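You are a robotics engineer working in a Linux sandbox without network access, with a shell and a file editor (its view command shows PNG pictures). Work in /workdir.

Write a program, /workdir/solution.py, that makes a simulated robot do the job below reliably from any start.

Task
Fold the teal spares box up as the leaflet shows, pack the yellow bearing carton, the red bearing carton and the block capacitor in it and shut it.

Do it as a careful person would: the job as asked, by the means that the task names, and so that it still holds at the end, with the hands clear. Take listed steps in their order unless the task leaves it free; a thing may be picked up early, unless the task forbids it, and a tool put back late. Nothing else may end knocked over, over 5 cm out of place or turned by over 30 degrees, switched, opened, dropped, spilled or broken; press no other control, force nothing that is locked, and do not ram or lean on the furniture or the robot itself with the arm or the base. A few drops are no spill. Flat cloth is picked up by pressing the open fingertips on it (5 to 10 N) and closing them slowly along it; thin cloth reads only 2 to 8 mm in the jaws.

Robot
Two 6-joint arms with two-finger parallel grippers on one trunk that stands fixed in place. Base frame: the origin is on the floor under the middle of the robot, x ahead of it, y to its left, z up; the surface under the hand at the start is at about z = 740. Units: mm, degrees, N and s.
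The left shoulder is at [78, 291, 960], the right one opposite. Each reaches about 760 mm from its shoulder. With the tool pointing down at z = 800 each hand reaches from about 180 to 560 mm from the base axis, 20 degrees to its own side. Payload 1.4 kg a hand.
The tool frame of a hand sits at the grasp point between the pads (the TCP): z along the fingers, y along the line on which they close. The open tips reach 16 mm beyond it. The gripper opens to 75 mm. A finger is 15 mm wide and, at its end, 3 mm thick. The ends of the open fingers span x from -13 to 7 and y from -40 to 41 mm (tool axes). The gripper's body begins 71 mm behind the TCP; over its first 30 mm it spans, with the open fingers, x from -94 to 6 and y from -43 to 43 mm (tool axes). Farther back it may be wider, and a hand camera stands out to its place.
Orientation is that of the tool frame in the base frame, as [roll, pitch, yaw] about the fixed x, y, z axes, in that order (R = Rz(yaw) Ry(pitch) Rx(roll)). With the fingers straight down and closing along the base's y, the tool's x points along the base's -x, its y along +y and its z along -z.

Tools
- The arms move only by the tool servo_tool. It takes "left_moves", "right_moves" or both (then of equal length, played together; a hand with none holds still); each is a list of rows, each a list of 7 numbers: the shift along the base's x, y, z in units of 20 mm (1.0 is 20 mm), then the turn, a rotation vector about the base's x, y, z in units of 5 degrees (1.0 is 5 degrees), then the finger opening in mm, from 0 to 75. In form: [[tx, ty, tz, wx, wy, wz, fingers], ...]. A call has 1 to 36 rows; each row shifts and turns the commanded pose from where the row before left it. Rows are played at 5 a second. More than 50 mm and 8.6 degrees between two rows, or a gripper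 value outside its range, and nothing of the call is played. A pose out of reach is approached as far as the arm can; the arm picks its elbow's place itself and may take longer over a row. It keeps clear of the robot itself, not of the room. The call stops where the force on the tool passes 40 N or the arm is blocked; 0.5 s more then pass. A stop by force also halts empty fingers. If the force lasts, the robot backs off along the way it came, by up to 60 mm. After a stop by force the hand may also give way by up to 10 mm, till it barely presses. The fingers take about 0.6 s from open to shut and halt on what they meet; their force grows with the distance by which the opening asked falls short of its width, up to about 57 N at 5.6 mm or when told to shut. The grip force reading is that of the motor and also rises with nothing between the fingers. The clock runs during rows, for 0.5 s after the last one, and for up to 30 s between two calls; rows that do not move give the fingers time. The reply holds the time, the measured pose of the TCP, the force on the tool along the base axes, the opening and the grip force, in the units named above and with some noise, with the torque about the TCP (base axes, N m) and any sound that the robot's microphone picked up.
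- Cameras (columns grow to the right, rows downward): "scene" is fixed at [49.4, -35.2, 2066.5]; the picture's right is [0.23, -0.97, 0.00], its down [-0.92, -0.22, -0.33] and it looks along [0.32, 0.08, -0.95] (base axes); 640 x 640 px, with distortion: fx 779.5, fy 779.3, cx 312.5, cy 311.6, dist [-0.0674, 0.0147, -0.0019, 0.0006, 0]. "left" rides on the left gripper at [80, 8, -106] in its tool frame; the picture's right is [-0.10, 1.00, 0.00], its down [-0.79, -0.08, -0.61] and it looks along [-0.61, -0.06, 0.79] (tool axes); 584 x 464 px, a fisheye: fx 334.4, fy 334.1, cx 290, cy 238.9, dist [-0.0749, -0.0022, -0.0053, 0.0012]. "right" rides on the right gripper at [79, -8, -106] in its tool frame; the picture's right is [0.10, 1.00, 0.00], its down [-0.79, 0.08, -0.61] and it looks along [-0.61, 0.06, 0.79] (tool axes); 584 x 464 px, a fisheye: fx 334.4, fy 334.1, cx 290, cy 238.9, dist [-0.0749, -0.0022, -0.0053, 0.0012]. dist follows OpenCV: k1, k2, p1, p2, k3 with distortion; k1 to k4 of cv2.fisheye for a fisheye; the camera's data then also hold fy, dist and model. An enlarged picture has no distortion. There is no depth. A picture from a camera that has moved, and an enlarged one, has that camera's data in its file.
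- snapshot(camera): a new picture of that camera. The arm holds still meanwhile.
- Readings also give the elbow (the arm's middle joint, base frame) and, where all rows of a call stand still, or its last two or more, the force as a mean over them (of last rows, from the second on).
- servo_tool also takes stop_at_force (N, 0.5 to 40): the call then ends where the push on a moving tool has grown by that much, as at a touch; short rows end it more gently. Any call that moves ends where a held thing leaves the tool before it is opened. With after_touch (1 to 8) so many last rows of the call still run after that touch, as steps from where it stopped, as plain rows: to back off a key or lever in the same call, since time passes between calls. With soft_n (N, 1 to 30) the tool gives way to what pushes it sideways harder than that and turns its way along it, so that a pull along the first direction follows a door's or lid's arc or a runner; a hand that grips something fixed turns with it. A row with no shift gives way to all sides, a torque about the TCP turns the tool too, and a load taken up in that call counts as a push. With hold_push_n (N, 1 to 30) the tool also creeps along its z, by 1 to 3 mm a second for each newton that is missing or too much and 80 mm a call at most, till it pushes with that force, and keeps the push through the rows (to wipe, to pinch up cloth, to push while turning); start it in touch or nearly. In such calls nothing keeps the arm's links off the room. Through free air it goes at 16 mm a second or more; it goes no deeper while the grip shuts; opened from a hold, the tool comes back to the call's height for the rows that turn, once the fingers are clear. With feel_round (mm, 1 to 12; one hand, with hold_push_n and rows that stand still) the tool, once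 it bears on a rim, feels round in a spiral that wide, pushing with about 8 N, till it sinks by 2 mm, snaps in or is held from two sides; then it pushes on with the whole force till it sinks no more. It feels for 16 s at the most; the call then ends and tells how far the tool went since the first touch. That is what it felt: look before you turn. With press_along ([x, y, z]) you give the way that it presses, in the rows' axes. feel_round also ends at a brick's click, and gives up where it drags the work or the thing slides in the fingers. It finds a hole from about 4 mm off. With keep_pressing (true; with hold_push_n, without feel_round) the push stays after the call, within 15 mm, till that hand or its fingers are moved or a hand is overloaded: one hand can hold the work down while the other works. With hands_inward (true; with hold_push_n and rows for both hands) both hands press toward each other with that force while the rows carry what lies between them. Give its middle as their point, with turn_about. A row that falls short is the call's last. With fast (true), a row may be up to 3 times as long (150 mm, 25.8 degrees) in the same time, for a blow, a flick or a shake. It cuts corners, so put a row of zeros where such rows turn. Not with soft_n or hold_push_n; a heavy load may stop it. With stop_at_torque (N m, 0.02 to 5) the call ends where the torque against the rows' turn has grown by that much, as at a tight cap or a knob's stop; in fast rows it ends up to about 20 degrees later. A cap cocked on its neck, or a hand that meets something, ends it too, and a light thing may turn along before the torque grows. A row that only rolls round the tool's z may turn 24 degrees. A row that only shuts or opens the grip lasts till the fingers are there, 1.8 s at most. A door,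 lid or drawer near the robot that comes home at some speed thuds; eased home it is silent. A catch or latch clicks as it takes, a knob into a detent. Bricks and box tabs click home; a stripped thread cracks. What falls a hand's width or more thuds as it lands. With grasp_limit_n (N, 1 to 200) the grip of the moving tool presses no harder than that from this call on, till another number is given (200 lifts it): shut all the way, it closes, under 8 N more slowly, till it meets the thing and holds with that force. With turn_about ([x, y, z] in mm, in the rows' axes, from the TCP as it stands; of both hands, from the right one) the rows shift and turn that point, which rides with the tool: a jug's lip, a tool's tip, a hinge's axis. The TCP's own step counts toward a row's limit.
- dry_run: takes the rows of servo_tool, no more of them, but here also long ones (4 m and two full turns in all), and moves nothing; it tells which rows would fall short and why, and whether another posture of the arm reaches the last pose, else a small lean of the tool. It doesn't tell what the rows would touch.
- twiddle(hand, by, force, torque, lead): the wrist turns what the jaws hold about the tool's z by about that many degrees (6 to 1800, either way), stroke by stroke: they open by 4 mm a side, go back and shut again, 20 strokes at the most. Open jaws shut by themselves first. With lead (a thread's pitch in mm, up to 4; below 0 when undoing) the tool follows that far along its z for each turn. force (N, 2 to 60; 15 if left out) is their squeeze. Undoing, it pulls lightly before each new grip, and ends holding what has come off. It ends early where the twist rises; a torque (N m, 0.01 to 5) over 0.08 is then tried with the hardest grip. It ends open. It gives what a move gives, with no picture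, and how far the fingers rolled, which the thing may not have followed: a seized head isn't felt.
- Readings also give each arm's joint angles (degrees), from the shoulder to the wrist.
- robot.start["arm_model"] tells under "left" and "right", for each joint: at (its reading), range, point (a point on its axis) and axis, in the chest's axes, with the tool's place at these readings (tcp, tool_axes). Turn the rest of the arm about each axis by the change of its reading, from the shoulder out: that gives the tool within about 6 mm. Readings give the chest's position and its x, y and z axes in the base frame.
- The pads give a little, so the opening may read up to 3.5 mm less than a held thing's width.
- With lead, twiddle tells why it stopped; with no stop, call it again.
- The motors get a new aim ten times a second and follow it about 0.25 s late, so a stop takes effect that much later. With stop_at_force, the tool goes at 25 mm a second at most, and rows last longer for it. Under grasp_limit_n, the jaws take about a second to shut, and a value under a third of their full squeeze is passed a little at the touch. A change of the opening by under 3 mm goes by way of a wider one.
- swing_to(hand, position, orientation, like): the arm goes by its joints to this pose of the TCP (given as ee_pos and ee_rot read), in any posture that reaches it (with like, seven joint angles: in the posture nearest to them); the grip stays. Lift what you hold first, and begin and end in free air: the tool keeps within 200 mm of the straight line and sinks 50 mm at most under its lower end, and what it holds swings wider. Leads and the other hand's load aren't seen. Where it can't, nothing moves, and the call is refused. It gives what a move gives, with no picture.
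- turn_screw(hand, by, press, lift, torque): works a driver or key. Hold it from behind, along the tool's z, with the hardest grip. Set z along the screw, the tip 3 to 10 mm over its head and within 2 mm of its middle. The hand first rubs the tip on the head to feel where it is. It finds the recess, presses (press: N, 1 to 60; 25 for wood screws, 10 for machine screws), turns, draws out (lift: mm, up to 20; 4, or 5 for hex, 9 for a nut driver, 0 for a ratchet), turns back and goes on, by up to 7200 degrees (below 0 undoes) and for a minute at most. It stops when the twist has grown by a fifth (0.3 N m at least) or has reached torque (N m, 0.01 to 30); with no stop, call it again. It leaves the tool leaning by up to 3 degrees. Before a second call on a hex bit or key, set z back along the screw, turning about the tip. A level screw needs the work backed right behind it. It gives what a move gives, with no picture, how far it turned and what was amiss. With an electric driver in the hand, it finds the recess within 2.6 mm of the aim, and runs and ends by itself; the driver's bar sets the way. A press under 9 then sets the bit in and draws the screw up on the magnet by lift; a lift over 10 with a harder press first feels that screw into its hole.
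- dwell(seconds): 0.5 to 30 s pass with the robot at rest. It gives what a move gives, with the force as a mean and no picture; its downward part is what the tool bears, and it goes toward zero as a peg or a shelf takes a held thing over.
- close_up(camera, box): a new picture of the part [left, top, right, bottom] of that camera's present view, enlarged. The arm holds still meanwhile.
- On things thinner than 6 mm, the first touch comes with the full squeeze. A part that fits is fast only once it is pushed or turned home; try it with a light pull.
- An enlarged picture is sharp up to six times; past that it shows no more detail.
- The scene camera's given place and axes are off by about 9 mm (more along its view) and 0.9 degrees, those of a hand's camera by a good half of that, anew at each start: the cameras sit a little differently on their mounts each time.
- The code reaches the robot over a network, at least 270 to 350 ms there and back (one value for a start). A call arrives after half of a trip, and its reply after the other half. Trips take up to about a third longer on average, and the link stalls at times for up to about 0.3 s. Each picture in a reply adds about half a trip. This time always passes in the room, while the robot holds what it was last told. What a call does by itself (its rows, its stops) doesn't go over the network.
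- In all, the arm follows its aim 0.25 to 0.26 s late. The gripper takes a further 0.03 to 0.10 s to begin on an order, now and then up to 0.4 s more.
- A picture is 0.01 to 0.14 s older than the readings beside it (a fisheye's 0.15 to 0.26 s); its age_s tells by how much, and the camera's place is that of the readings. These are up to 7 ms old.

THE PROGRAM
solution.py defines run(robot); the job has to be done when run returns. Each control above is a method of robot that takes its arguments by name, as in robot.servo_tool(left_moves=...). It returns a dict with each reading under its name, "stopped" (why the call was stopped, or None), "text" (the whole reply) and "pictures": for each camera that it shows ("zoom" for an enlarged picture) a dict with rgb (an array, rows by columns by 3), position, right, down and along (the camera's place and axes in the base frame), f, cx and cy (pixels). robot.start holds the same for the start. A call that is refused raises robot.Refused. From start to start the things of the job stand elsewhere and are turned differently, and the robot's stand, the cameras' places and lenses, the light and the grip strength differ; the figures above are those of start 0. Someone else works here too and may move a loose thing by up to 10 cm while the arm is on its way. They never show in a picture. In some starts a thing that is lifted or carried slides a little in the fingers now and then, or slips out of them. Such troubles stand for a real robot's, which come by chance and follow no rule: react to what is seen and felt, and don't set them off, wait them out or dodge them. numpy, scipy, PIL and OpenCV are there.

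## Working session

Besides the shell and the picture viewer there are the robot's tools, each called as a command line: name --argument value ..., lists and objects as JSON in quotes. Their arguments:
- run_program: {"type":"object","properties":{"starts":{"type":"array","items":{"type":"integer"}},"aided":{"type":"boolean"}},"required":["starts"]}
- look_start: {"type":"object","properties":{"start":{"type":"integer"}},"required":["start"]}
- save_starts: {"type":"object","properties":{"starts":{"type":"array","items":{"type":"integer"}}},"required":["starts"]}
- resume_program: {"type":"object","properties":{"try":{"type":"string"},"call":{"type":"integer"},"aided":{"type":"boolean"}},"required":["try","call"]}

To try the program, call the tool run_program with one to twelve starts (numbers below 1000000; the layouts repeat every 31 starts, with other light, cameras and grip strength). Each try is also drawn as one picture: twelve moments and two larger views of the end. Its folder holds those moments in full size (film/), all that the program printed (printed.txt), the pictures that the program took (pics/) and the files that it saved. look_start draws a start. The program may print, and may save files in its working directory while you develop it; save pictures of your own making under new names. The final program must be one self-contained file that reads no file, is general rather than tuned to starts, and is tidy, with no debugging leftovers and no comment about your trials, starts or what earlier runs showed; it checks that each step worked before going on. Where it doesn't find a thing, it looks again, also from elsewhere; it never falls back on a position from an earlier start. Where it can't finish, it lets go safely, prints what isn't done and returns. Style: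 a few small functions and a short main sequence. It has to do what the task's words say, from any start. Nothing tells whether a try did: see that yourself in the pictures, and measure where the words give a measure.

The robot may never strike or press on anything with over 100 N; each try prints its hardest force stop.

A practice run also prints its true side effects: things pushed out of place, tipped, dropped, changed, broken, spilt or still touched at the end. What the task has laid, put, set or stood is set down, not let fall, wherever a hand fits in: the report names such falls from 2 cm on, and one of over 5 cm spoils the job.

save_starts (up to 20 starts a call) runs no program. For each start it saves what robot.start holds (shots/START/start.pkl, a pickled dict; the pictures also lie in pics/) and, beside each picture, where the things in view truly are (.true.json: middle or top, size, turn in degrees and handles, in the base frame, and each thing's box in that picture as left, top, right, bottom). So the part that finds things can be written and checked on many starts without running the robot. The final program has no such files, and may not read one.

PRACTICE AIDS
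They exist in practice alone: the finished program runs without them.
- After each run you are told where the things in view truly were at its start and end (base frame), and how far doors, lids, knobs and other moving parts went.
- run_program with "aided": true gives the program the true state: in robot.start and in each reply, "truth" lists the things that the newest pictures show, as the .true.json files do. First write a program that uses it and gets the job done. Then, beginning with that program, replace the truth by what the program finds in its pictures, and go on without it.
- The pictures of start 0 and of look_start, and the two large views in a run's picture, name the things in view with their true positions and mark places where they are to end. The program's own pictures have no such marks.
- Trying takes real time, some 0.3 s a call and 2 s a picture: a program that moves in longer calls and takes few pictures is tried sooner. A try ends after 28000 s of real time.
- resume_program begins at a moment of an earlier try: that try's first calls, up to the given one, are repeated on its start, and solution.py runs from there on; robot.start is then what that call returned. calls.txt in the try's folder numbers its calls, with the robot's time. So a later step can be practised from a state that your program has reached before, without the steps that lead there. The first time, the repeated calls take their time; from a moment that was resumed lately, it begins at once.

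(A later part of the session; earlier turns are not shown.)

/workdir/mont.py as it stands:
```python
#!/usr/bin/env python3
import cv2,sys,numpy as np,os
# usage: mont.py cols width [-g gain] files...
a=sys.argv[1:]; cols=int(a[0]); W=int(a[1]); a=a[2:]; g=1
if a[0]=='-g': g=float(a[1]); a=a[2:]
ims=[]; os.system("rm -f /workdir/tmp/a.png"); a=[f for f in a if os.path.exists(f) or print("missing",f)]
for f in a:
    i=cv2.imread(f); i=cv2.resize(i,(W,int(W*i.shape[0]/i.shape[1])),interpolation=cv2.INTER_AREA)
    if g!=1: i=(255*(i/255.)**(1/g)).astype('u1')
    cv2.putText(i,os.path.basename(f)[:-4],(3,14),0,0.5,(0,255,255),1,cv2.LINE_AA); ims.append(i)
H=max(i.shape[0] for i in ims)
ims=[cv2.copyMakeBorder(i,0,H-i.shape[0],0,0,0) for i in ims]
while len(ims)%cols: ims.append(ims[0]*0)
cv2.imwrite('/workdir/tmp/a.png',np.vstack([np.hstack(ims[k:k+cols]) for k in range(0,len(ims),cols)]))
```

```bash
cd /workdir; cat src/e_items.py
```

```text
# ---------------------------------------------------------------- the things to pack

# A thing's size, its place on the box's floor and a test of its colour, given as shares of the table's.
Item = namedtuple("Item", "size slot colour")
ITEMS = {
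    "yellow bearing carton": Item((40, 40, 17), (-17, -30), lambda r, g, b: (b < 0.74 * r) & (g > 0.72 * r) & (r > 0.3)),
    "red bearing carton": Item((43, 43, 17), (-17, 30), lambda r, g, b: (g < 0.72 * r) & (r > 0.25)),
    "block capacitor": Item((47, 32, 20), (37, 0), lambda r, g, b: (b > 1.15 * r) & (g < 1.6 * r) & (r < 0.55))}
CUBOID = np.array(list(np.ndindex(2, 2, 2))) - [0.5, 0.5, 0]
FINE = np.stack(np.meshgrid(np.arange(150, 850, 1.5), np.arange(-580, 580, 1.5), [TABLE], indexing="ij"), -1)[:, :, 0]
# Where the left hand looks round from: x, y, the camera's heading and the pitch. The right one mirrors it.
LOOKOUTS = [(330, 290, 180, 0), (460, 160, 200, 15), (260, 210, 180, -10), (540, 310, 180, 30),
            (500, 260, 220, 15), (500, 360, 140, 15), (420, 410, 120, 0), (300, 260, 220, 15)]
PARKING = [(x, y) for x in range(300, 571, 30) for y in range(-390, 391, 30)]
ELBOW_ROOM = 40
PLAY = [(22, 0, 0), (-22, 0, 0), (0, 22, 0), (0, -22, 0)]
LOW, HIGH = 32, 68  # how high things are carried over the table, and over the box's walls


def centroid(outline):
    moments = cv2.moments(outline)
    return np.array([moments["m10"], moments["m01"]]) / moments["m00"]


def match_outline(blob, size, origin):
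    """How well a block of a size, seen from origin, can cover a blob on the table's plane, and at what place."""
    def shadow(place):
        corners = carry(on_table(place), CUBOID * size) - origin
        return cv2.convexHull((origin + corners * (TABLE - origin[2]) / corners[:, 2:])[:, :2].astype("f4"))

    place, matches = np.r_[centroid(blob), 0], []
    for place[2] in range(0, 180, 3):
        place[:2] += centroid(blob) - centroid(shadow(place))
        common = cv2.intersectConvexConvex(blob, shadow(place))[0]
        matches.append((common / (cv2.contourArea(blob) + cv2.contourArea(shadow(place)) - common), *place))
    return max(matches)


def find_item(view, eye, item):
    """The best match (quality, x, y, heading) for a thing in a picture."""
    rgb = cv2.GaussianBlur(view.picture["rgb"].astype("f4"), (0, 0), 0.7)
    coloured = item.colour(*np.moveaxis(rgb / view.table, -1, 0))
    pixels = project(view.picture, eye, FINE)
    mask = cv2.morphologyEx((sample(coloured * view.lit, pixels) > 0.5).astype("u1"), cv2.MORPH_CLOSE, np.ones((5, 5)))
    mask = cv2.morphologyEx(mask, cv2.MORPH_OPEN, np.ones((3, 3)))
    blue = sample(rgb[..., 2], pixels)
    backdrop = sample((view.card | (view.teal < -0.1)) & ~coloured, pixels)
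    matches = [(0, 0, 0, 0)]
    for contour in cv2.findContours(mask, cv2.RETR_LIST, cv2.CHAIN_APPROX_SIMPLE)[0]:
        hull = cv2.convexHull(contour)
        whole = (hull > 0).all() and (hull < np.subtract(mask.shape[::-1], 1)).all()
        if whole and 400 < cv2.contourArea(hull) < 3000 and min(cv2.minAreaRect(hull)[1]) > 14:
            inside = cv2.fillConvexPoly(np.zeros_like(mask), hull, 1)
            around = cv2.dilate(inside, np.ones((15, 15))) > cv2.dilate(inside, np.ones((5, 5)))
            dark, bright = np.percentile(blue[cv2.erode(inside, np.ones((7, 7))) > 0], [15, 95])
            if backdrop[around].mean() > 0.55 and mask[inside > 0].mean() > 0.55 and bright > 1.6 * dark + 10:
                matches.append(match_outline(FINE[hull[:, 0, 1], hull[:, 0, 0], :2].astype("f4"), item.size, eye[:3, 3]))
    return max(matches)


def spot_item(cell, name, hand):
    """Bring a thing's place up to date from a hand's camera; False if it does not show."""
    view = cell.picture(hand)
    quality, *place = find_item(view, cell.box.eye(cell.arms[hand], view), ITEMS[name])
    cell.robot.say("   spot", name, hand, 100 * quality, np.array(place), cell.robot.item(name))  #dbg
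    if quality > 0.7:
        cell.items[name] = np.array(place)
    return quality > 0.7


def place_of(cell, name):
    """Where a thing lies; if that is not known, both hands look round for it."""
    if name in cell.items or any(spot_item(cell, name, hand) for hand in HANDS):
        return cell.items[name]
    for x, y, camera, pitch in LOOKOUTS:
        for hand, sign in zip(HANDS, (1, -1)):
            cell.send(hand, Way(aim((x, sign * y, TABLE + 160), sign * camera, pitch), OPEN))
            if spot_item(cell, name, hand):
                return cell.items[name]
    raise Trouble(f"the {name} was not found")


def find_items(cell):
    """Note the things that show plainly in the first pictures."""
    views = [(view, cell.box.eye(cell.arms[camera], view) if camera in HANDS else camera_pose(view.picture))
             for camera, view in cell.first_views().items()]
    for name, item in ITEMS.items():
        quality, *place = max(find_item(view, eye, item) for view, eye in views)
        cell.robot.say("   first", name, 100 * quality, np.array(place), cell.robot.item(name))  #dbg
        if quality > 0.78:
            cell.items[name] = np.array(place)


def worth(margin):
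    """What a margin of comfort counts: a lack of it much, plenty of it nothing more."""
    return np.minimum(np.minimum(8 * margin - 70, margin), 30)


def gripping(point, camera, pitch):
    return aim(np.add(point, UP * (3.5 + 6.3 * abs(np.sin(np.radians(pitch))))), camera, pitch)


def locate(cell, name, hand, grip):
    """Look for a thing from above a grip, then from higher up, where glare falls elsewhere, then everywhere."""
    for pose in (shift(UP * 62) @ grip, shift(UP * 100) @ grip @ shift([30, 30, 0])):
        cell.send(hand, Way(pose, OPEN))
        if spot_item(cell, name, hand):
            return
    del cell.items[name]
    place_of(cell, name)


def others(cell, name):
    return np.reshape([place for other, place in cell.items.items() if other != name], (-1, 3))


def best_grip(cell, name, hand, pitch):
    """The merit and the pose of the best grip on a thing, for a hand at a pitch; at full stretch it may be askew."""
    x, y, angle = place_of(cell, name)
    walls, options = standing(cell.box.shape), []
    for quarter, skew in product(range(4), (0, -18, 18) if pitch > 50 else (0,)):
        grip = gripping((x, y, TABLE), angle + 90 * quarter + skew, pitch)
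        room = min(min(gap(walls, finger) - 16, gap(others(cell, name), finger) - 38) for finger in carry(grip, [(-4, 38, 0), (-4, -38, 0)]))
        merit = worth(comfort(hand, [grip, shift(UP * 80) @ grip], (x + 45) * (y > LEAFLET[1])).min()) + 2 * min(room, 0)
        merit -= np.linalg.norm(turn_between(cell.arms[hand].pose, grip)) / 15 + abs(skew)
        options.append((merit + 25 * (quarter % 2) * (ITEMS[name].size[0] != ITEMS[name].size[1]), grip))
    return max(options, key=lambda option: option[0])


def pick(cell, name, hand, pitch):
    """Look at a thing from near by till it is where it was expected, then grip it."""
    for _ in range(4):
        before, grip = cell.items[name], best_grip(cell, name, hand, pitch)[1]
        locate(cell, name, hand, grip)
        merit, seen = best_grip(cell, name, hand, pitch)
        if merit < -50 and np.linalg.norm((cell.items[name] - before)[:2]) > 25:
            break
        if np.linalg.norm((seen - grip)[:3, 3]) < 18 and np.linalg.norm(turn_between(grip, seen)) < 25:
            way = Way(seen, OPEN)
            cell.move({hand: [raised(way, 50), raised(way, 26)]}, step=14)
            cell.move({hand: [way]}, wait=1)
            cell.carrier = hand
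            cell.move({hand: [way._replace(width=0)]}, wait=5, grip=30)
            if not ITEMS[name].size[1] - 7 < cell.arms[hand].width < ITEMS[name].size[0] + 3:
                break
            return
    raise Trouble(f"the {name} was not gripped")


def set_down(cell, name, hand, drop):
    """Carry the held thing low to a pose of the hand, lower it till it rests and let go."""
    arm, walls, frame = cell.arms[hand], standing(cell.box.shape), cell.box.frame
    width = arm.width
    del cell.items[name]
    ways = route(hand, arm.way, Way(shift(UP * (TABLE + LOW - drop[2, 3])) @ drop, 0), TABLE + LOW)
    cell.move({hand: [raised(way, np.interp(gap(walls, way.pose[:3, 3]), [75, 120], [HIGH - LOW, 0])) for way in ways]}, step=30, wait=1, grip=30)
    if panel_at(carry(np.linalg.inv(frame), drop[:3, 3])) == NAMES.index("floor"):
        with suppress(Trouble):
            drop = cell.sight(hand) @ np.linalg.inv(frame) @ drop
    way = Way(drop, 0)
    cell.move({hand: [raised(way, 18)]}, step=12, grip=30)
    cell.move({hand: [way, way._replace(push=np.r_[-3 * UP, 0, 0, 0])]}, step=4, wait=2, grip=30)
    if arm.width < width - 8:
        raise Trouble(f"the {name} slipped out of the fingers")
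    cell.carrier = None
    cell.items[name] = np.r_[drop[:2, 3], np.degrees(np.arctan2(drop[1, 1], drop[0, 1]))]
    way = way._replace(width=width + 13)
    cell.move({hand: [way, way, way, raised(way, 25), raised(way, 62)]}, step=12)
    locate(cell, name, hand, drop)


def plan_move(cell, name, drops, pitches):
    """The merit, hand, pitch and pose for the best of some drops, each a merit, a point and the camera's heading by hand."""
    options = []
    for hand in HANDS:
        for pitch in pitches:
            poses = np.array([gripping(point, cameras[hand], pitch) for _, point, cameras in drops])
            from_other = np.abs(poses[:, 1, 3] - SHOULDERS[other_hand(hand)][1]) - 160
            merits = worth(np.minimum(comfort(hand, poses), from_other)) + [merit for merit, _, _ in drops]
            options.append((merits.max() + best_grip(cell, name, hand, pitch)[0] - abs(pitch) / 3, hand, pitch, poses[merits.argmax()]))
    return max(options, key=lambda option: option[0])


def move_item(cell, name, plan):
    merit, hand, pitch, drop = plan
    cell.robot.say("move", name, hand, pitch, merit, drop[:3, 3])  #dbg
    pick(cell, name, hand, pitch)
    set_down(cell, name, hand, drop)


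def spare_reach(point):
    """By how much a point lies within easy reach of an arm."""
    return 540 - gap(np.array(list(SHOULDERS.values())), point)


def parking_merit(cell, name, swept, point):
    """How free a point is of the blank's way, the leaflet and the other things, and how well a hand reaches it."""
    room = min(gap(swept, point), leaflet_gap(np.r_[point, TABLE]), gap(others(cell, name), point) - 25)
    return min(room - ELBOW_ROOM, spare_reach(point) / 2, 25)


def park(cell, name, swept):
    """Put a thing where it is out of the way and in easy reach."""
    drops = []
    for point in PARKING:
        cameras = {hand: np.degrees(np.arctan2(*(shoulder[:2] - point)[::-1])) for hand, shoulder in SHOULDERS.items()}
        merit = 2 * parking_merit(cell, name, swept, point) - np.linalg.norm(place_of(cell, name)[:2] - point) / 15
        drops.append((merit, (*point, TABLE), cameras))
    move_item(cell, name, plan_move(cell, name, drops, (-24, -12, 0, 15, 28, 40, 48, 52)))


def clear_way(cell, places):
    """Park the things that lie where the blank goes on its way to some places, or too far off to be packed from there."""
    def in_the_way(name):
        point = place_of(cell, name)
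        return gap(swept, point) < ELBOW_ROOM or spare_reach(point) < 0

    legs = [slide_path(*leg)[::2] for leg in zip([cell.box.place, *places], places)]
    swept = swept_by(np.concatenate(legs + [places + play for play in PLAY]))
    for name in [name for name in ITEMS if in_the_way(name)]:
        persist(cell, lambda: park(cell, name, swept), lambda: not in_the_way(name), tries=7)


def packed(cell, name):
    """Whether a thing lies in the box, clear of where the flap and the wings go."""
    corners = carry(np.linalg.inv(cell.box.frame) @ on_table(place_of(cell, name)), CUBOID * ITEMS[name].size)
    return -52 < corners[:, 0].min() and corners[:, 0].max() < 74 and np.abs(corners[:, 1]).max() < 70


def put_in(cell, name):
    """Put a thing in the box, by way of a better place if it lies awkwardly."""
    def plan():
        cameras = {"left": cell.box.shape[2] + 180, "right": cell.box.shape[2]}
        return plan_move(cell, name, [(0, carry(cell.box.frame, (*ITEMS[name].slot, CARD)), cameras)], (10, 22))

    if spare_reach(place_of(cell, name)) < 0 or plan()[0] < -60:
        park(cell, name, swept_by([cell.box.place]))
    move_item(cell, name, plan())
```

```bash
cd /workdir; cat src/f_main.py
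```

```text
# ---------------------------------------------------------------- the job

# Where the box has to lie for the arms to reach their work: x, y and the heading of the lid.
STATIONS = np.array([[390.0, -60, -45], [362, -28, -25], [360, 45, -82], [360, 85, -82]])
# How far a panel is bent, for how many seconds and with what force, the angle that it should keep, the least that will do,
# and how much farther it is bent if it falls short. The flap has to stay springy, as its friction keeps the lid shut.
Bend = namedtuple("Bend", "goal seconds force rest least more")
SIDE, WING, FLAP = Bend(147, 16, 13, 87, 83, 0), Bend(170, 0, 6, 96, 89, 0), Bend(105, 0, 4.5, 60, 58, 4)
# For each panel: the station, the hand, its camera's side and its pitches for nipping and for pushing, and the other
# hand's hold, which is a spot and a posture.
FLAPS = {
    "right side": (0, "right", -90, 0, -30, ((0, 10), -120, 0, 22, 180), SIDE),
    "left side": (1, "left", 90, 3, 0, ((0, -30), 0, 0, 14, -120), SIDE),
    "left wing": (3, "right", 90, 0, -30, ((200, -30), 150, 0, 24, 195), WING),
    "right wing": (3, "right", -90, -5, -30, ((200, 10), -100, 0, 28, 180), WING),
    "flap": (3, "right", -90, 5, 0, ((140, 0), 120, 0, 22, 180), FLAP)}
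# For each ear: the hand, its camera's side and the other hand's hold.
EARS = {
    "left back ear": ("right", 0, ((-150, 0), -120, 0, 0, 0)),
    "right back ear": ("right", 180, ((-150, 0), -90, 0, 12, 180)),
    "left front ear": ("left", 0, ((160, 0), -150, 0, 0, 0)),
    "right front ear": ("left", 180, ((220, 0), -150, 0, 0, 0))}


def bring(cell, station):
    """Have the box lie at a station; while its front is still flat, nothing may lie in its way."""
    def there():
        miss = cell.box.place - STATIONS[station]
        return np.linalg.norm(miss[:2]) < 20 and abs(wrap(miss[2])) < 6

    def seen_there():
        survey(cell, min(HANDS, key=lambda hand: np.linalg.norm((cell.arms[hand].pose - cell.box.frame)[:3, 3])))
        return there()

    if cell.clicks < 2:
        clear_way(cell, STATIONS[station:3])
    if not there():
        move = drag if max(cell.box.angle(f"{side} side") for side in HANDS) > 60 else slide
        persist(cell, lambda: move(cell, STATIONS[station]), seen_there, tries=16)


def seen_angle(cell, hand, name):
    survey(cell, hand)
    return cell.box.angle(name)


def find(cell, _):
    find_box(cell)
    find_items(cell)


def fold_flap(cell, name):
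    station, hand, camera, nip_pitch, pitch, hold, bend = FLAPS[name]
    goal = bend.goal

    def loosen():
        bring(cell, station)
        nip(cell, name, hand, camera, nip_pitch)

    def fold():
        nonlocal goal
        if cell.box.angle(name) < 20:
            persist(cell, loosen, lambda: seen_angle(cell, hand, name) > 6.5, tries=10)
        elif cell.box.angle(name) > bend.least - 12:
            goal += bend.more
        bring(cell, station)
        push_over(cell, (name, hand, camera, pitch), hold, goal, bend.seconds, bend.force, bend.rest)

    persist(cell, fold, lambda: seen_angle(cell, hand, name) > bend.least, tries=5)


def fold_ear(cell, name):
    def fold():
        bring(cell, 2)
        turn_ear(cell, name, *EARS[name])

    persist(cell, fold, lambda: seen_angle(cell, EARS[name][0], name) > 78)


def fold_wall(cell, name):
    def fold():
        bring(cell, 2)
        if sum(map(cell.box.angle, STRIP)) < 12:
            nip(cell, "inner wall", "left", 90, 0, lean=32)
        fold_front(cell, (name, "left", 90, -15), ((40, 0), -120, 0, 22, -60))

    def locked():
        if cell.clicks >= 2:
            cell.box.guesses.clear()
        survey(cell, "left")
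        return cell.clicks >= 2

    persist(cell, fold, locked)


def pack(cell, name):
    persist(cell, lambda: put_in(cell, name), lambda: packed(cell, name), tries=5)


def shut(cell, _):
    def close():
        wall, lid = cell.box.angle("back wall"), cell.box.angle("lid")
        if wall < 20:
            bring(cell, 3)
        back, clamp = Section(cell, "back wall", "right", -90, 20), Section(cell, "front wall", "left", 90, -24)
        if lid < 30:
            lower_lid(back, clamp)
        elif wall + lid < 145:
            lower_sprung_lid(back, clamp)
        front = Section(cell, "back wall", "left", -90, -10)
        tuck_flap(back, front, AJAR if lid < 30 else AJAR + 5)
        press_lid(front)

    def stays_shut():
        cell.send("left", Section(cell, "front wall", "left", 0, 30).finger(0, (90, 30), 0, OPEN))
        cell.robot.dwell(seconds=8)
        survey(cell, "left")
        return cell.box.angle("back wall") + cell.box.angle("lid") > 175 and cell.box.angle("flap") > 72

    cell.box.guesses = likely_angles("back wall")
    persist(cell, close, stays_shut)


STEPS = [("find", find, "box"), ("fold", fold_flap, "right side"), ("fold", fold_flap, "left side"),
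         *[("fold", fold_ear, name) for name in EARS], ("fold", fold_wall, "front wall"),
         *[("fold", fold_flap, name) for name in ("left wing", "right wing", "flap")],
         *[("pack", pack, name) for name in ITEMS], ("shut", shut, "lid")]


def run(robot):
    cell = Cell(robot)
    for number, (_, step, name) in enumerate(STEPS):
        cell.box.guesses += likely_angles(name)
        try:
            step(cell, name)
        except (Trouble, Stuck) as trouble:
            print(f"Stopped, as {trouble}. Not done:", ", ".join(f"{verb} the {name}" for verb, _, name in STEPS[number:]))
            break
    with recovering(cell):
        withdraw(cell)
        cell.travel(**HOMES)
```

View /workdir/runs/052_start164/film.png

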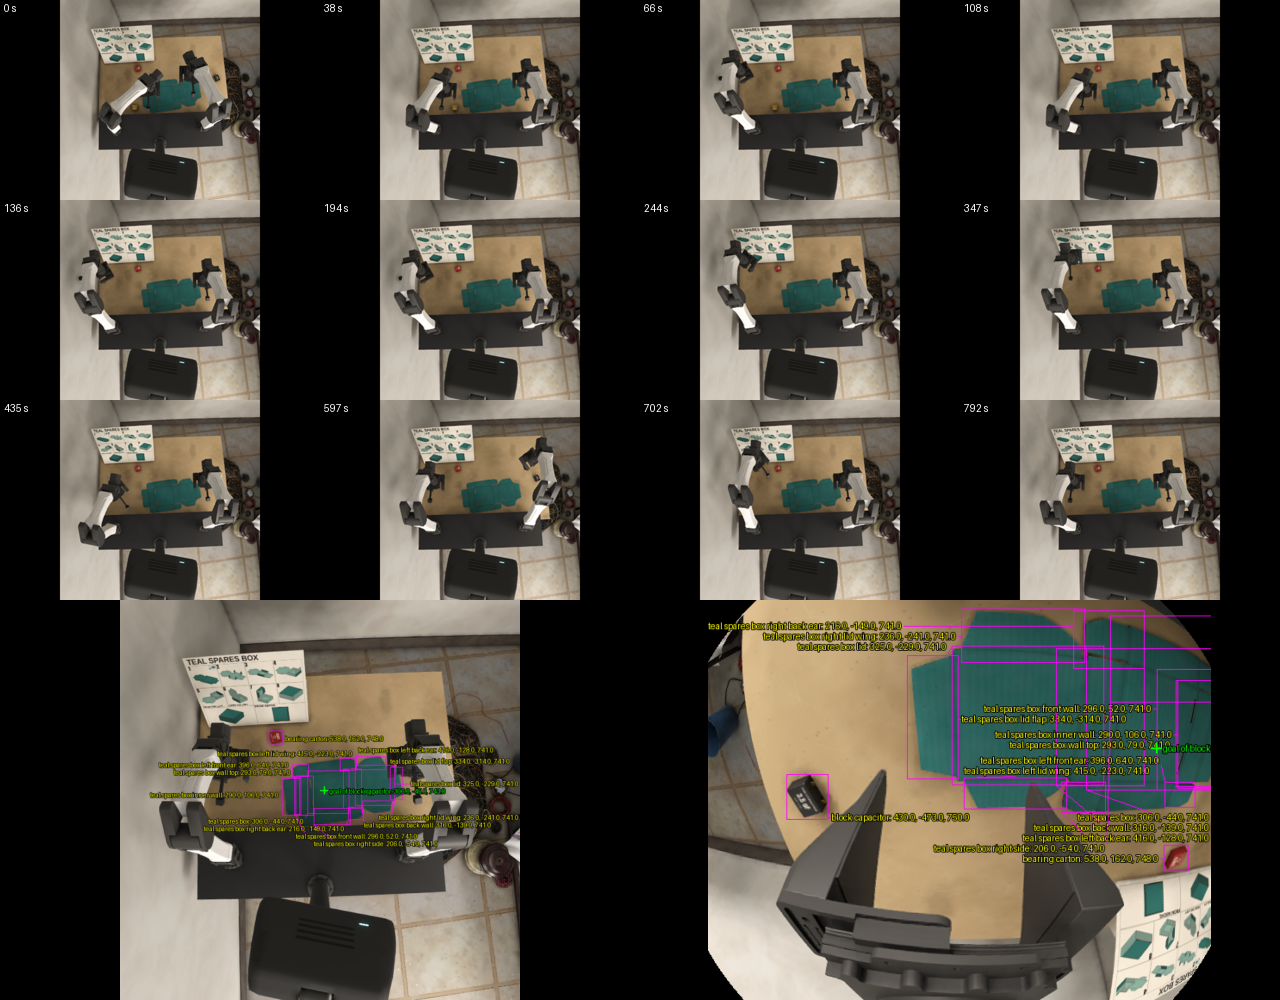

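```bash
cd /workdir; head -70 runs/052_start164/calls.txt | cut -c1-160; cd runs/052_start164/pics; /workdir/mont.py 3 500 000_scene.png 000_left.png 008_left.png 017_left.png 021_left.png 026_left.png
```

```text
1 1.4 s swing_to
2 2.5 s swing_to
3 6.6 s servo_tool
4 7.0 s close_up
5 9.3 s servo_tool
6 9.6 s close_up
7 10.2 s snapshot
8 14.3 s servo_tool
9 17.4 s servo_tool
10 17.8 s close_up
11 20.1 s servo_tool
12 20.5 s close_up
13 21.0 s snapshot
14 22.6 s snapshot
15 23.1 s snapshot
16 26.4 s servo_tool
17 26.7 s snapshot
18 28.3 s servo_tool
19 28.7 s snapshot
20 31.6 s servo_tool
21 31.9 s snapshot
22 34.7 s servo_tool
23 35.1 s snapshot
24 38.0 s servo_tool
25 38.3 s snapshot
26 40.7 s servo_tool
27 41.1 s snapshot
28 44.2 s servo_tool
29 44.6 s snapshot
30 47.6 s servo_tool
31 47.9 s snapshot
32 51.0 s servo_tool
33 51.3 s snapshot
34 54.4 s servo_tool
35 54.7 s snapshot
36 57.9 s servo_tool
37 58.2 s snapshot
38 61.5 s servo_tool
39 61.9 s snapshot
40 65.7 s servo_tool
41 66.1 s snapshot
42 69.8 s servo_tool
43 70.2 s snapshot
44 74.9 s servo_tool
45 75.3 s snapshot
46 77.1 s servo_tool
47 79.3 s servo_tool
48 83.8 s servo_tool
49 87.3 s servo_tool
50 89.4 s servo_tool
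51 89.8 s snapshot
52 91.9 s servo_tool
53 92.3 s snapshot
54 93.0 s snapshot
55 93.6 s snapshot
56 96.3 s servo_tool
57 96.6 s snapshot
58 98.1 s servo_tool
59 98.5 s snapshot
60 101.3 s servo_tool
61 101.6 s snapshot
62 104.4 s servo_tool
63 104.9 s snapshot
64 107.7 s servo_tool
65 108.0 s snapshot
66 110.4 s servo_tool
67 110.7 s snapshot
68 113.8 s servo_tool
69 114.1 s snapshot
70 117.1 s servo_tool
```

```bash
cd /workdir; cat src/b_box.py
```

```text
# ---------------------------------------------------------------- the box

# A panel hangs on its parent by a crease through the point hinge and lies toward the heading out.
Panel = namedtuple("Panel", "parent hinge out outline")


def both_halves(half):
    return half + [(x, -y) for x, y in half[::-1]]


def blank_panels():
    panels = {
        "floor": Panel(None, (0, 0), 0, both_halves([(71.5, 76.5), (-71.5, 76.5)])),
        "front wall": Panel("floor", (-71.5, 0), 180, both_halves([(-71.5, 77.8), (-119.6, 77.8)])),
        "wall top": Panel("front wall", (-119.6, 0), 180, both_halves([(-119.6, 73.6), (-126.5, 73.6)])),
        "inner wall": Panel("wall top", (-126.5, 0), 180, both_halves(
            [(-126.5, 73.5), (-173, 70.7), (-173, 61), (-175.7, 59), (-175.7, 25), (-173, 23)])),
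        "back wall": Panel("floor", (71.5, 0), 0, both_halves([(119.7, 77.8), (71.5, 77.8)])),
        "lid": Panel("back wall", (119.7, 0), 0, both_halves([(252.7, 72), (119.7, 72)])),
        "flap": Panel("lid", (252.7, 0), 0, both_halves([(293, 55.5), (252.7, 66.5)]))}
    for side, sign in (("left", 1), ("right", -1)):
        for name, parent, hinge, out, outline in (
                ("side", "floor", (0, 76.5), 90, [(68.2, 76.5), (68.2, 124.5), (-68.2, 124.5), (-68.2, 76.5)]),
                ("front ear", side + " side", (-68.2, 100), 180,
                 [(-68.2, 122.7), (-108, 122.7), (-127.8, 112.3), (-127.8, 79.4), (-68.2, 79.4)]),
                ("back ear", side + " side", (68.2, 100), 0,
                 [(68.2, 79.4), (123.3, 79.4), (123.3, 112.3), (104.5, 122.7), (68.2, 122.7)]),
                ("wing", "lid", (200, 72), 90,
                 [(245, 72), (231, 111.7), (170, 111.7), (146, 98), (133, 87), (127.5, 79), (126, 72)])):
            panels[f"{side} {name}"] = Panel(parent, (hinge[0], sign * hinge[1]), sign * out,
                                             [(x, sign * y) for x, y in outline[::sign]])
    return panels


PANELS = blank_panels()
NAMES = list(PANELS)
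STRIP = ("front wall", "wall top", "inner wall")
MAP_CORNER = np.array([-200, -150])


def panel_map():
    """The number of the panel at each half millimetre of the flat blank."""
    numbers = np.full((600, 1040), -1, np.int32)
    for number, panel in enumerate(PANELS.values()):
        cv2.fillPoly(numbers, [np.rint((np.array(panel.outline) - MAP_CORNER) * 2).astype("i4")], number)
    return numbers


PANEL_MAP = panel_map()


def panel_at(points):
    cells = np.rint(np.clip((points[..., :2] - MAP_CORNER) * 2, 0, [1039, 599])).astype(int)
    return PANEL_MAP[cells[..., 1], cells[..., 0]]


def rim_points():
    """Points along the panels' edges: their panels, places and outward normals, and if the edge is a cut one."""
    rim = []
    for number, panel in enumerate(PANELS.values()):
        corners = np.c_[panel.outline, np.full(len(panel.outline), CARD / 2)]
        for first, second in zip(corners, np.roll(corners, -1, 0)):
            length = np.linalg.norm(second - first)
            along = (second - first) / length
            rim += [(number, first + along * far, np.cross(along, UP)) for far in np.arange(4, length - 3, 5)]
    numbers, points, normals = map(np.array, zip(*rim))
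    return numbers, points, normals, panel_at(points + 0.8 * normals) < 0


RIM_PANELS, RIM_POINTS, RIM_NORMALS, RIM_CUT = rim_points()
OUTLINES = [np.linspace(corners, np.roll(corners, -1, 0), 10, endpoint=False, axis=1).reshape(-1, 3)
            for corners in (np.pad(panel.outline, ((0, 0), (0, 1))) for panel in PANELS.values())]


def panel_poses(shape):
    """The poses that take each panel from the flat blank to its place. A shape is x, y, heading and the creases' angles."""
    poses = {None: on_table(shape[:3])}
    for (name, panel), angle in zip(PANELS.items(), [0, *shape[3:]]):
        poses[name] = poses[panel.parent] @ turn(heading(panel.out - 90) * angle, (*panel.hinge, CARD / 2))
    return np.array([poses[name] for name in NAMES])


def first_hit(poses, origin, points):
    """Where the lines from origin through points first meet the card, as a share of the way to the points."""
    nearest = np.full(points.shape[:-1], np.inf)
    for number, back in enumerate(np.linalg.inv(poses)):
        start = carry(back, origin)
        rays = carry(back, points) - start
        share = (CARD * (start[2] > CARD / 2) - start[2]) / (rays[..., 2] + 1e-9)
        meets = (share > 0) & (panel_at(start + share[..., None] * rays) == number)
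        nearest = np.where(meets, np.minimum(nearest, share), nearest)
    return nearest


def rim_in_space(poses, origin, lift=CARD / 2):
    """The rim points, lifted on to those faces of the card that look toward origin, with the edges' and the faces' normals."""
    poses = poses[RIM_PANELS]
    points = np.einsum("kij,kj->ki", poses[:, :3, :3], RIM_POINTS) + poses[:, :3, 3]
    faces = poses[:, :3, 2]
    points += faces * np.sign(((origin - points) * faces).sum(1))[:, None] * lift
    return points, np.einsum("kij,kj->ki", poses[:, :3, :3], RIM_NORMALS), faces


class View:
    """A picture, made ready for finding the card's edges in it."""

    def __init__(self, picture):
        self.picture = picture
        rgb = picture["rgb"].astype("f4")
        self.teal = tealness(rgb)
        self.level = rgb[..., 1] + rgb[..., 2] - 2 * rgb[..., 0]
        self.lit = (cv2.erode(cv2.dilate(rgb.max(-1), np.ones((5, 5))), np.ones((17, 17))) > 6).astype("f4")
        self.card = (self.teal > 0.2) & (self.lit > 0)
        self.table = np.median(rgb[(self.teal < -0.08) & (self.lit > 0)], 0)
        gaudy = ((rgb.min(-1) < 0.45 * rgb[..., 0]) & (self.teal < 0)).astype("u1")
        cartons = cv2.dilate(cv2.erode(gaudy, np.ones((5, 5))), np.ones((35, 35))) > 0
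        self.bare = (self.teal < -0.1) & (rgb.sum(-1) > 0.4 * self.table.sum()) & ~cartons

    def rim(self, shape, eye):
        """The rim points that should show as an edge: their numbers, pixels and outward directions."""
        poses, origin = panel_poses(shape), eye[:3, 3]
        points, normals, faces = rim_in_space(poses, origin)
        pixels = project(self.picture, eye, points)
        along = project(self.picture, eye, points + np.cross(normals, faces)) - pixels
        across = along[:, ::-1] * [1, -1] / (np.linalg.norm(along, axis=1)[:, None] + 1e-9)
        across *= np.sign(((project(self.picture, eye, points + normals) - pixels) * across).sum(1))[:, None]
        sight = (origin - points) / np.linalg.norm(origin - points, axis=1)[:, None]
        beyond = normals - sight * (normals * sight).sum(1)[:, None]
        beyond /= np.linalg.norm(beyond, axis=1)[:, None]
        free = np.isinf(first_hit(poses, origin, points + 2.5 * beyond))
        striped = RIM_CUT & ((normals * sight).sum(1) > 0.55) & (points[:, 2] > TABLE + 10)
        shown = (free | striped) & (first_hit(poses, origin, points) > 0.98) & (sample(self.lit, pixels) > 0.9)
        return np.nonzero(shown)[0], pixels[shown], across[shown]

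    def edges(self, pixels, across, reach):
        """How far out from each pixel the teal ends, and whether such an end was found."""
        steps = np.arange(-reach - 6, reach + 6.1, 0.5)
        lines = pixels[:, None] + steps[:, None] * across[:, None]
        aside = across[:, None, ::-1] * [2, -2]
        teal, level = (sum(sample(image, lines + k * aside) for k in (-1, 0, 1)) / 3 for image in (self.teal, self.level))
        ends = (teal[:, 6:-18] > 0.18) & (np.minimum(teal[:, 17:-7], teal[:, 22:-2]) < -0.04)
        drop = np.where(ends, level[:, 8:-16] - level[:, 16:-8], 0) / (1 + np.abs(steps[12:-12]) / reach)
        best = drop.argmax(1) + 12
        near = np.take_along_axis(level, best[:, None] + np.arange(-6, 7), 1)
        inside, outside = near[:, :2].mean(1)[:, None], near[:, -2:].mean(1)[:, None]
        filled = np.clip((near - outside) / (inside - outside + 1e-6), 0, 1).sum(1)
        return steps[best] + (filled - 6.5) / 2, drop.max(1, initial=0) > 8

    def drawing(self, shape, eye):
        """Where the picture should show the panels' teal faces, and where their brown cut edges."""
        poses, origin = panel_poses(shape), eye[:3, 3]
        drawn = np.zeros(self.teal.shape, "u1")
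        for pose, outline in zip(poses, OUTLINES):
            for face in (0, CARD):
                cv2.fillPoly(drawn, [np.rint(project(self.picture, eye, carry(pose, outline + face * UP))).astype("i4")], 1)
        points, normals, faces = rim_in_space(poses, origin, 0)
        cut = RIM_CUT & (((origin - points) * normals).sum(1) > 0) & (first_hit(poses, origin, points + normals) > 0.98)
        strips = [points + along * np.cross(normals, faces) + up * faces for along, up in [(3, 1.4), (-3, 1.4), (-3, -1.4), (3, -1.4)]]
        for strip in project(self.picture, eye, np.stack(strips, 1)[cut]):
            cv2.fillConvexPoly(drawn, np.rint(strip).astype("i4"), 2)
        return (drawn == 1).astype("u1"), drawn == 2

    def compare(self, shape, eye):
        """The pixels that are teal as they should be, and those that plainly have the wrong colour."""
        faces, cuts = self.drawing(shape, eye)
        near = cv2.dilate(faces, np.ones((71, 71))) > cv2.dilate(faces, np.ones((5, 5)))
        wrong = (self.card & near & ~cuts) | (self.bare & (cv2.erode(faces, np.ones((5, 5))) > 0))
        return self.card & (faces > 0), wrong | (cuts & (cv2.erode(self.card.astype("u1"), np.ones((7, 7))) > 0))


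TABLE_COLOUR = np.array([1.19, 1.03, 0.78])
CELL = 4.0
GROUND = np.stack(np.meshgrid(np.arange(80, 900, CELL), np.arange(-560, 560, CELL), [TABLE], indexing="ij"), -1)[:, :, 0]


def colour_gains(picture):
    """The gains that take a camera's colour cast off, judged by the table: the brightest of what lies before the robot."""
    pixels = project(picture, camera_pose(picture), GROUND[50:125, 40:240].reshape(-1, 3))
    rgb = np.stack([sample(picture["rgb"][..., colour].astype("f4"), pixels) for colour in range(3)], 1)
    rgb = rgb[rgb.min(1) > 5]
    table = np.median(rgb[rgb.sum(1).argsort()][len(rgb) * 60 // 100:len(rgb) * 85 // 100], 0)
    return TABLE_COLOUR * table.mean() / table


def balanced(picture, gains):
    return {**picture, "rgb": np.clip(np.rint(picture["rgb"] * gains), 0, 255).astype("u1")}


def search_box(views, shape, turns):
    """The place (x, y, heading) at which the box best covers the teal in some (view, eye) pairs."""
    votes = 0
    for view, eye in views:
        pixels = project(view.picture, eye, GROUND)
        teal = sample(view.teal, pixels) * sample(view.lit, pixels)
        votes = votes + 1.0 * (teal > 0.2) - 1.0 * (teal < -0.1)
    span = np.arange(-320, 321, CELL)
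    patch = np.stack(np.meshgrid(span, span, [0], indexing="ij"), -1)[:, :, 0] + [shape[0], shape[1], TABLE]
    cover = np.isfinite(first_hit(panel_poses(shape), views[0][1][:3, 3], patch)).astype("f4")
    stamp = 2 * cover - cv2.dilate(cover, np.ones((11, 11)))
    middle = len(span) // 2
    votes = np.pad(np.clip(votes, -1, 1).astype("f4"), middle)
    best = []
    for angle in turns:
        turned = cv2.warpAffine(stamp, cv2.getRotationMatrix2D((middle, middle), float(angle), 1), stamp.shape)
        score, cell = cv2.minMaxLoc(cv2.matchTemplate(votes, turned, cv2.TM_CCORR))[1::2]
        best.append((score, *GROUND[cell[1], cell[0], :2], shape[2] + angle))
    return np.array(max(best)[1:])


def standing(shape):
    """The points of the rim that stand above the table."""
    rim = rim_in_space(panel_poses(shape), UP)[0]
    return rim[rim[:, 2] > TABLE + 14]


def gap(points, point):
    """How far, on the table's plane, a point is from the nearest of some points."""
    return np.linalg.norm(points[:, :2] - point[:2], axis=1).min(initial=999)


def reset(state, cover, index, value, spread):
    state[index] = value
    cover[index, :] = cover[:, index] = 0
    cover[index, index] = np.square(spread)


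def likely_angles(name):
    """The shapes that a panel, with those that are worked along with it, may be left in."""
    if name == "front wall":
        strips = [(0, 0, 0), (3, 3, 14), (15, 8, 20), (35, 10, 22), (25, 52, 62), (50, 30, 30), (52, 52, 62), (89, 85, 94)]
        return [dict(zip(STRIP, angles)) for angles in strips]
    lids = {"back wall": [(0, 0, 62), (14, 3, 62), *product((28, 46, 62), (4, 16), [62])],
            "lid": [(50, 50, 58), (64, 52, 58), (80, 58, 58), (86, 70, 62), (86, 78, 90), (87, 86, 35), (88, 93, 86)]}
    if name in lids:
        return [dict(zip(("back wall", "lid", "flap"), angles)) for angles in lids[name]]
    return [{name: angle} for angle in (0, 14, 32, 50, 68, 86, 102) if name in PANELS]


Fit = namedtuple("Fit", "cost surprise mismatch edges guess state cover")


class Tracker:
    """A Kalman filter for the arms' joint offsets and the box's shape, fed by the hand cameras."""

    def __init__(self, arms):
        self.state = np.zeros(15 + len(NAMES) - 1)
        self.cover = np.diag(np.r_[[2.5] * 12, 30, 30, 5, [0.2] * (len(NAMES) - 1)] ** 2)
        self.shape = self.state[12:]
        self.guesses = []
        for number, arm in enumerate(arms.values()):
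            arm.offsets = self.state[6 * number:6 * number + 6]

    @property
    def place(self):
        return self.shape[:3].copy()

    @property
    def frame(self):
        return on_table(self.shape)

    def angle(self, name):
        return self.shape[2 + NAMES.index(name)]

    def expect_place(self, place, spread=(30, 30, 10)):
        reset(self.state, self.cover, [12, 13, 14], place, spread)

    def expect_angle(self, name, angle, spread=8.0):
        reset(self.state, self.cover, 14 + NAMES.index(name), angle, spread)

    def eye(self, arm, view, state=None):
        """Where the camera truly was when it took a picture."""
        first = 6 * HANDS.index(arm.name)
        offsets = (self.state if state is None else state)[first:first + 6]
        joints = solve(arm.name, camera_pose(view.picture) @ np.linalg.inv(arm.lens))
        return chain(arm.name, joints + offsets)[6] @ arm.mount @ arm.lens

    def fit(self, arm, view, guess, search, moved):
        """Explain a picture's edges from a guess of some angles, perhaps searching for the box and taking it as moved."""
        expected, cover = self.state.copy(), self.cover.copy()
        for name, angle in guess.items():
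            reset(expected, cover, 14 + NAMES.index(name), angle, 8)
        state = expected.copy()
        if search:
            state[12:15] = search_box([(view, self.eye(arm, view))], state[12:], np.arange(-60, 61, 3))
        if moved:
            reset(expected, cover, [12, 13, 14], state[12:15], [30, 30, 10])
        first = 6 * HANDS.index(arm.name)
        drift = np.r_[np.zeros(12), 1.0, 1.0, 0.4, np.where(np.abs(state[15:]) > 3, 1.0, 0.1)]
        drift[first:first + 6] = 0.15
        prior = np.linalg.inv(cover + np.diag(drift ** 2))

        def pixels_at(state, numbers):
            eye = self.eye(arm, view, state)
            return project(view.picture, eye, rim_in_space(panel_poses(state[12:]), eye[:3, 3])[0][numbers])

        for reach in (30,) * search + (20, 10, 5, 3, 3):
            numbers, pixels, across = view.rim(state[12:], self.eye(arm, view, state))
            miss, found = view.edges(pixels, across, reach)
            slopes = np.zeros((len(numbers), len(state)))
            for index in np.nonzero(drift > 0.1)[0]:
                nudged = state + 0.01 * (np.arange(len(state)) == index)
                slopes[:, index] = np.clip(((pixels_at(nudged, numbers) - pixels) * across).sum(1) / 0.01, -30, 30)
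            noise, step = max(reach / 4, 1.0), np.zeros(len(state))
            for _ in range(6):
                weights = found * np.where(RIM_CUT[numbers], 1, 0.1) / (noise ** 2 + (miss - slopes @ step) ** 2)
                information = prior + slopes.T @ (weights[:, None] * slopes)
                step = np.linalg.solve(information, prior @ (expected - state) + slopes.T @ (weights * miss))
            state += step
        right, wrong = np.sum(view.compare(state[12:], self.eye(arm, view, state)), (1, 2))
        surprise = (state - expected) @ prior @ (state - expected) / 2 + 8 * moved
        return Fit(wrong / 40 + surprise + 8 * len(guess) ** 0.5, surprise, wrong / (right + 1), found.sum(), guess, state,
                   np.linalg.inv(information))

    def rivals(self, arm, view, state):
        """The guesses that would best mend what a state leaves unexplained in a picture."""
        eye = self.eye(arm, view, state)
        wrong, gains = view.compare(state[12:], eye)[1], []
        for guess in self.guesses if wrong.sum() > 250 else []:
            shape = [*state[12:15], *(guess.get(name, angle) for name, angle in zip(NAMES[1:], state[15:]))]
            other = view.compare(shape, eye)[1]
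            gains.append(((wrong > other).sum() - 0.3 * (other > wrong).sum(), guess))
        return [guess for gain, guess in sorted(gains, key=lambda pair: -pair[0])[:3] if gain > 120]

    def explain(self, arm, view, *how):
        """Fit a picture as expected, then with other angles for as long as that helps."""
        best = self.fit(arm, view, {}, *how)
        for _ in range(3):
            fits = [self.fit(arm, view, {**best.guess, **guess}, *how) for guess in self.rivals(arm, view, best.state)]
            if all(fit.cost > best.cost - 1 for fit in fits):
                break
            best = min(fits, key=lambda fit: fit.cost)
        return best

    def update(self, arm, view):
        """Take in a picture, going on from whichever explanation of it fits best."""
        fits = []
        for search, moved in ((False, False), (True, False), (True, True)):
            fits.append(self.explain(arm, view, search, moved))
            best = min(fits, key=lambda fit: fit.cost)
            if best.edges > 60 and best.mismatch < 0.03 and best.surprise < 16:
                break
        self.best, self.last = best, (int(best.edges), round(100 * float(best.mismatch), 1), [round(fit.cost) for fit in fits] + list(best.guess.values()))  #dbg
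        if best.edges < 30 or best.mismatch > 0.25:
            raise Trouble("the box does not show as expected")
        self.state[:], self.cover = best.state, best.cover
```

```bash
cd /workdir/runs/052_start164; ls film; ls pics | grep png | sed -n 10,50p | tr '\n' ' '; cd pics; /workdir/mont.py 3 584 000_scene.png 026_left.png 046_left.png 048_right.png 053_left.png 055_left.png 2>&1 | tail -1
```

```text
00_0s.png
01_38s.png
02_66s.png
03_108s.png
04_136s.png
05_194s.png
06_244s.png
07_347s.png
08_435s.png
09_597s.png
10_702s.png
11_792s.png
017_left.png 018_right.png 021_left.png 023_right.png 026_left.png 028_right.png 031_left.png 033_right.png 036_left.png 038_right.png 041_left.png 043_right.png 046_left.png 048_right.png 051_left.png 053_right.png 056_left.png 064_left.png 066_left.png 067_left.png 068_right.png 071_left.png 073_right.png 075_left.png 078_right.png 081_left.png 083_right.png 086_left.png 088_right.png 091_left.png 093_right.png 096_left.png 098_right.png 101_left.png 103_right.png 106_left.png 108_right.png 110_left.png 111_right.png 114_left.png 116_right.png missing 055_left.png
```

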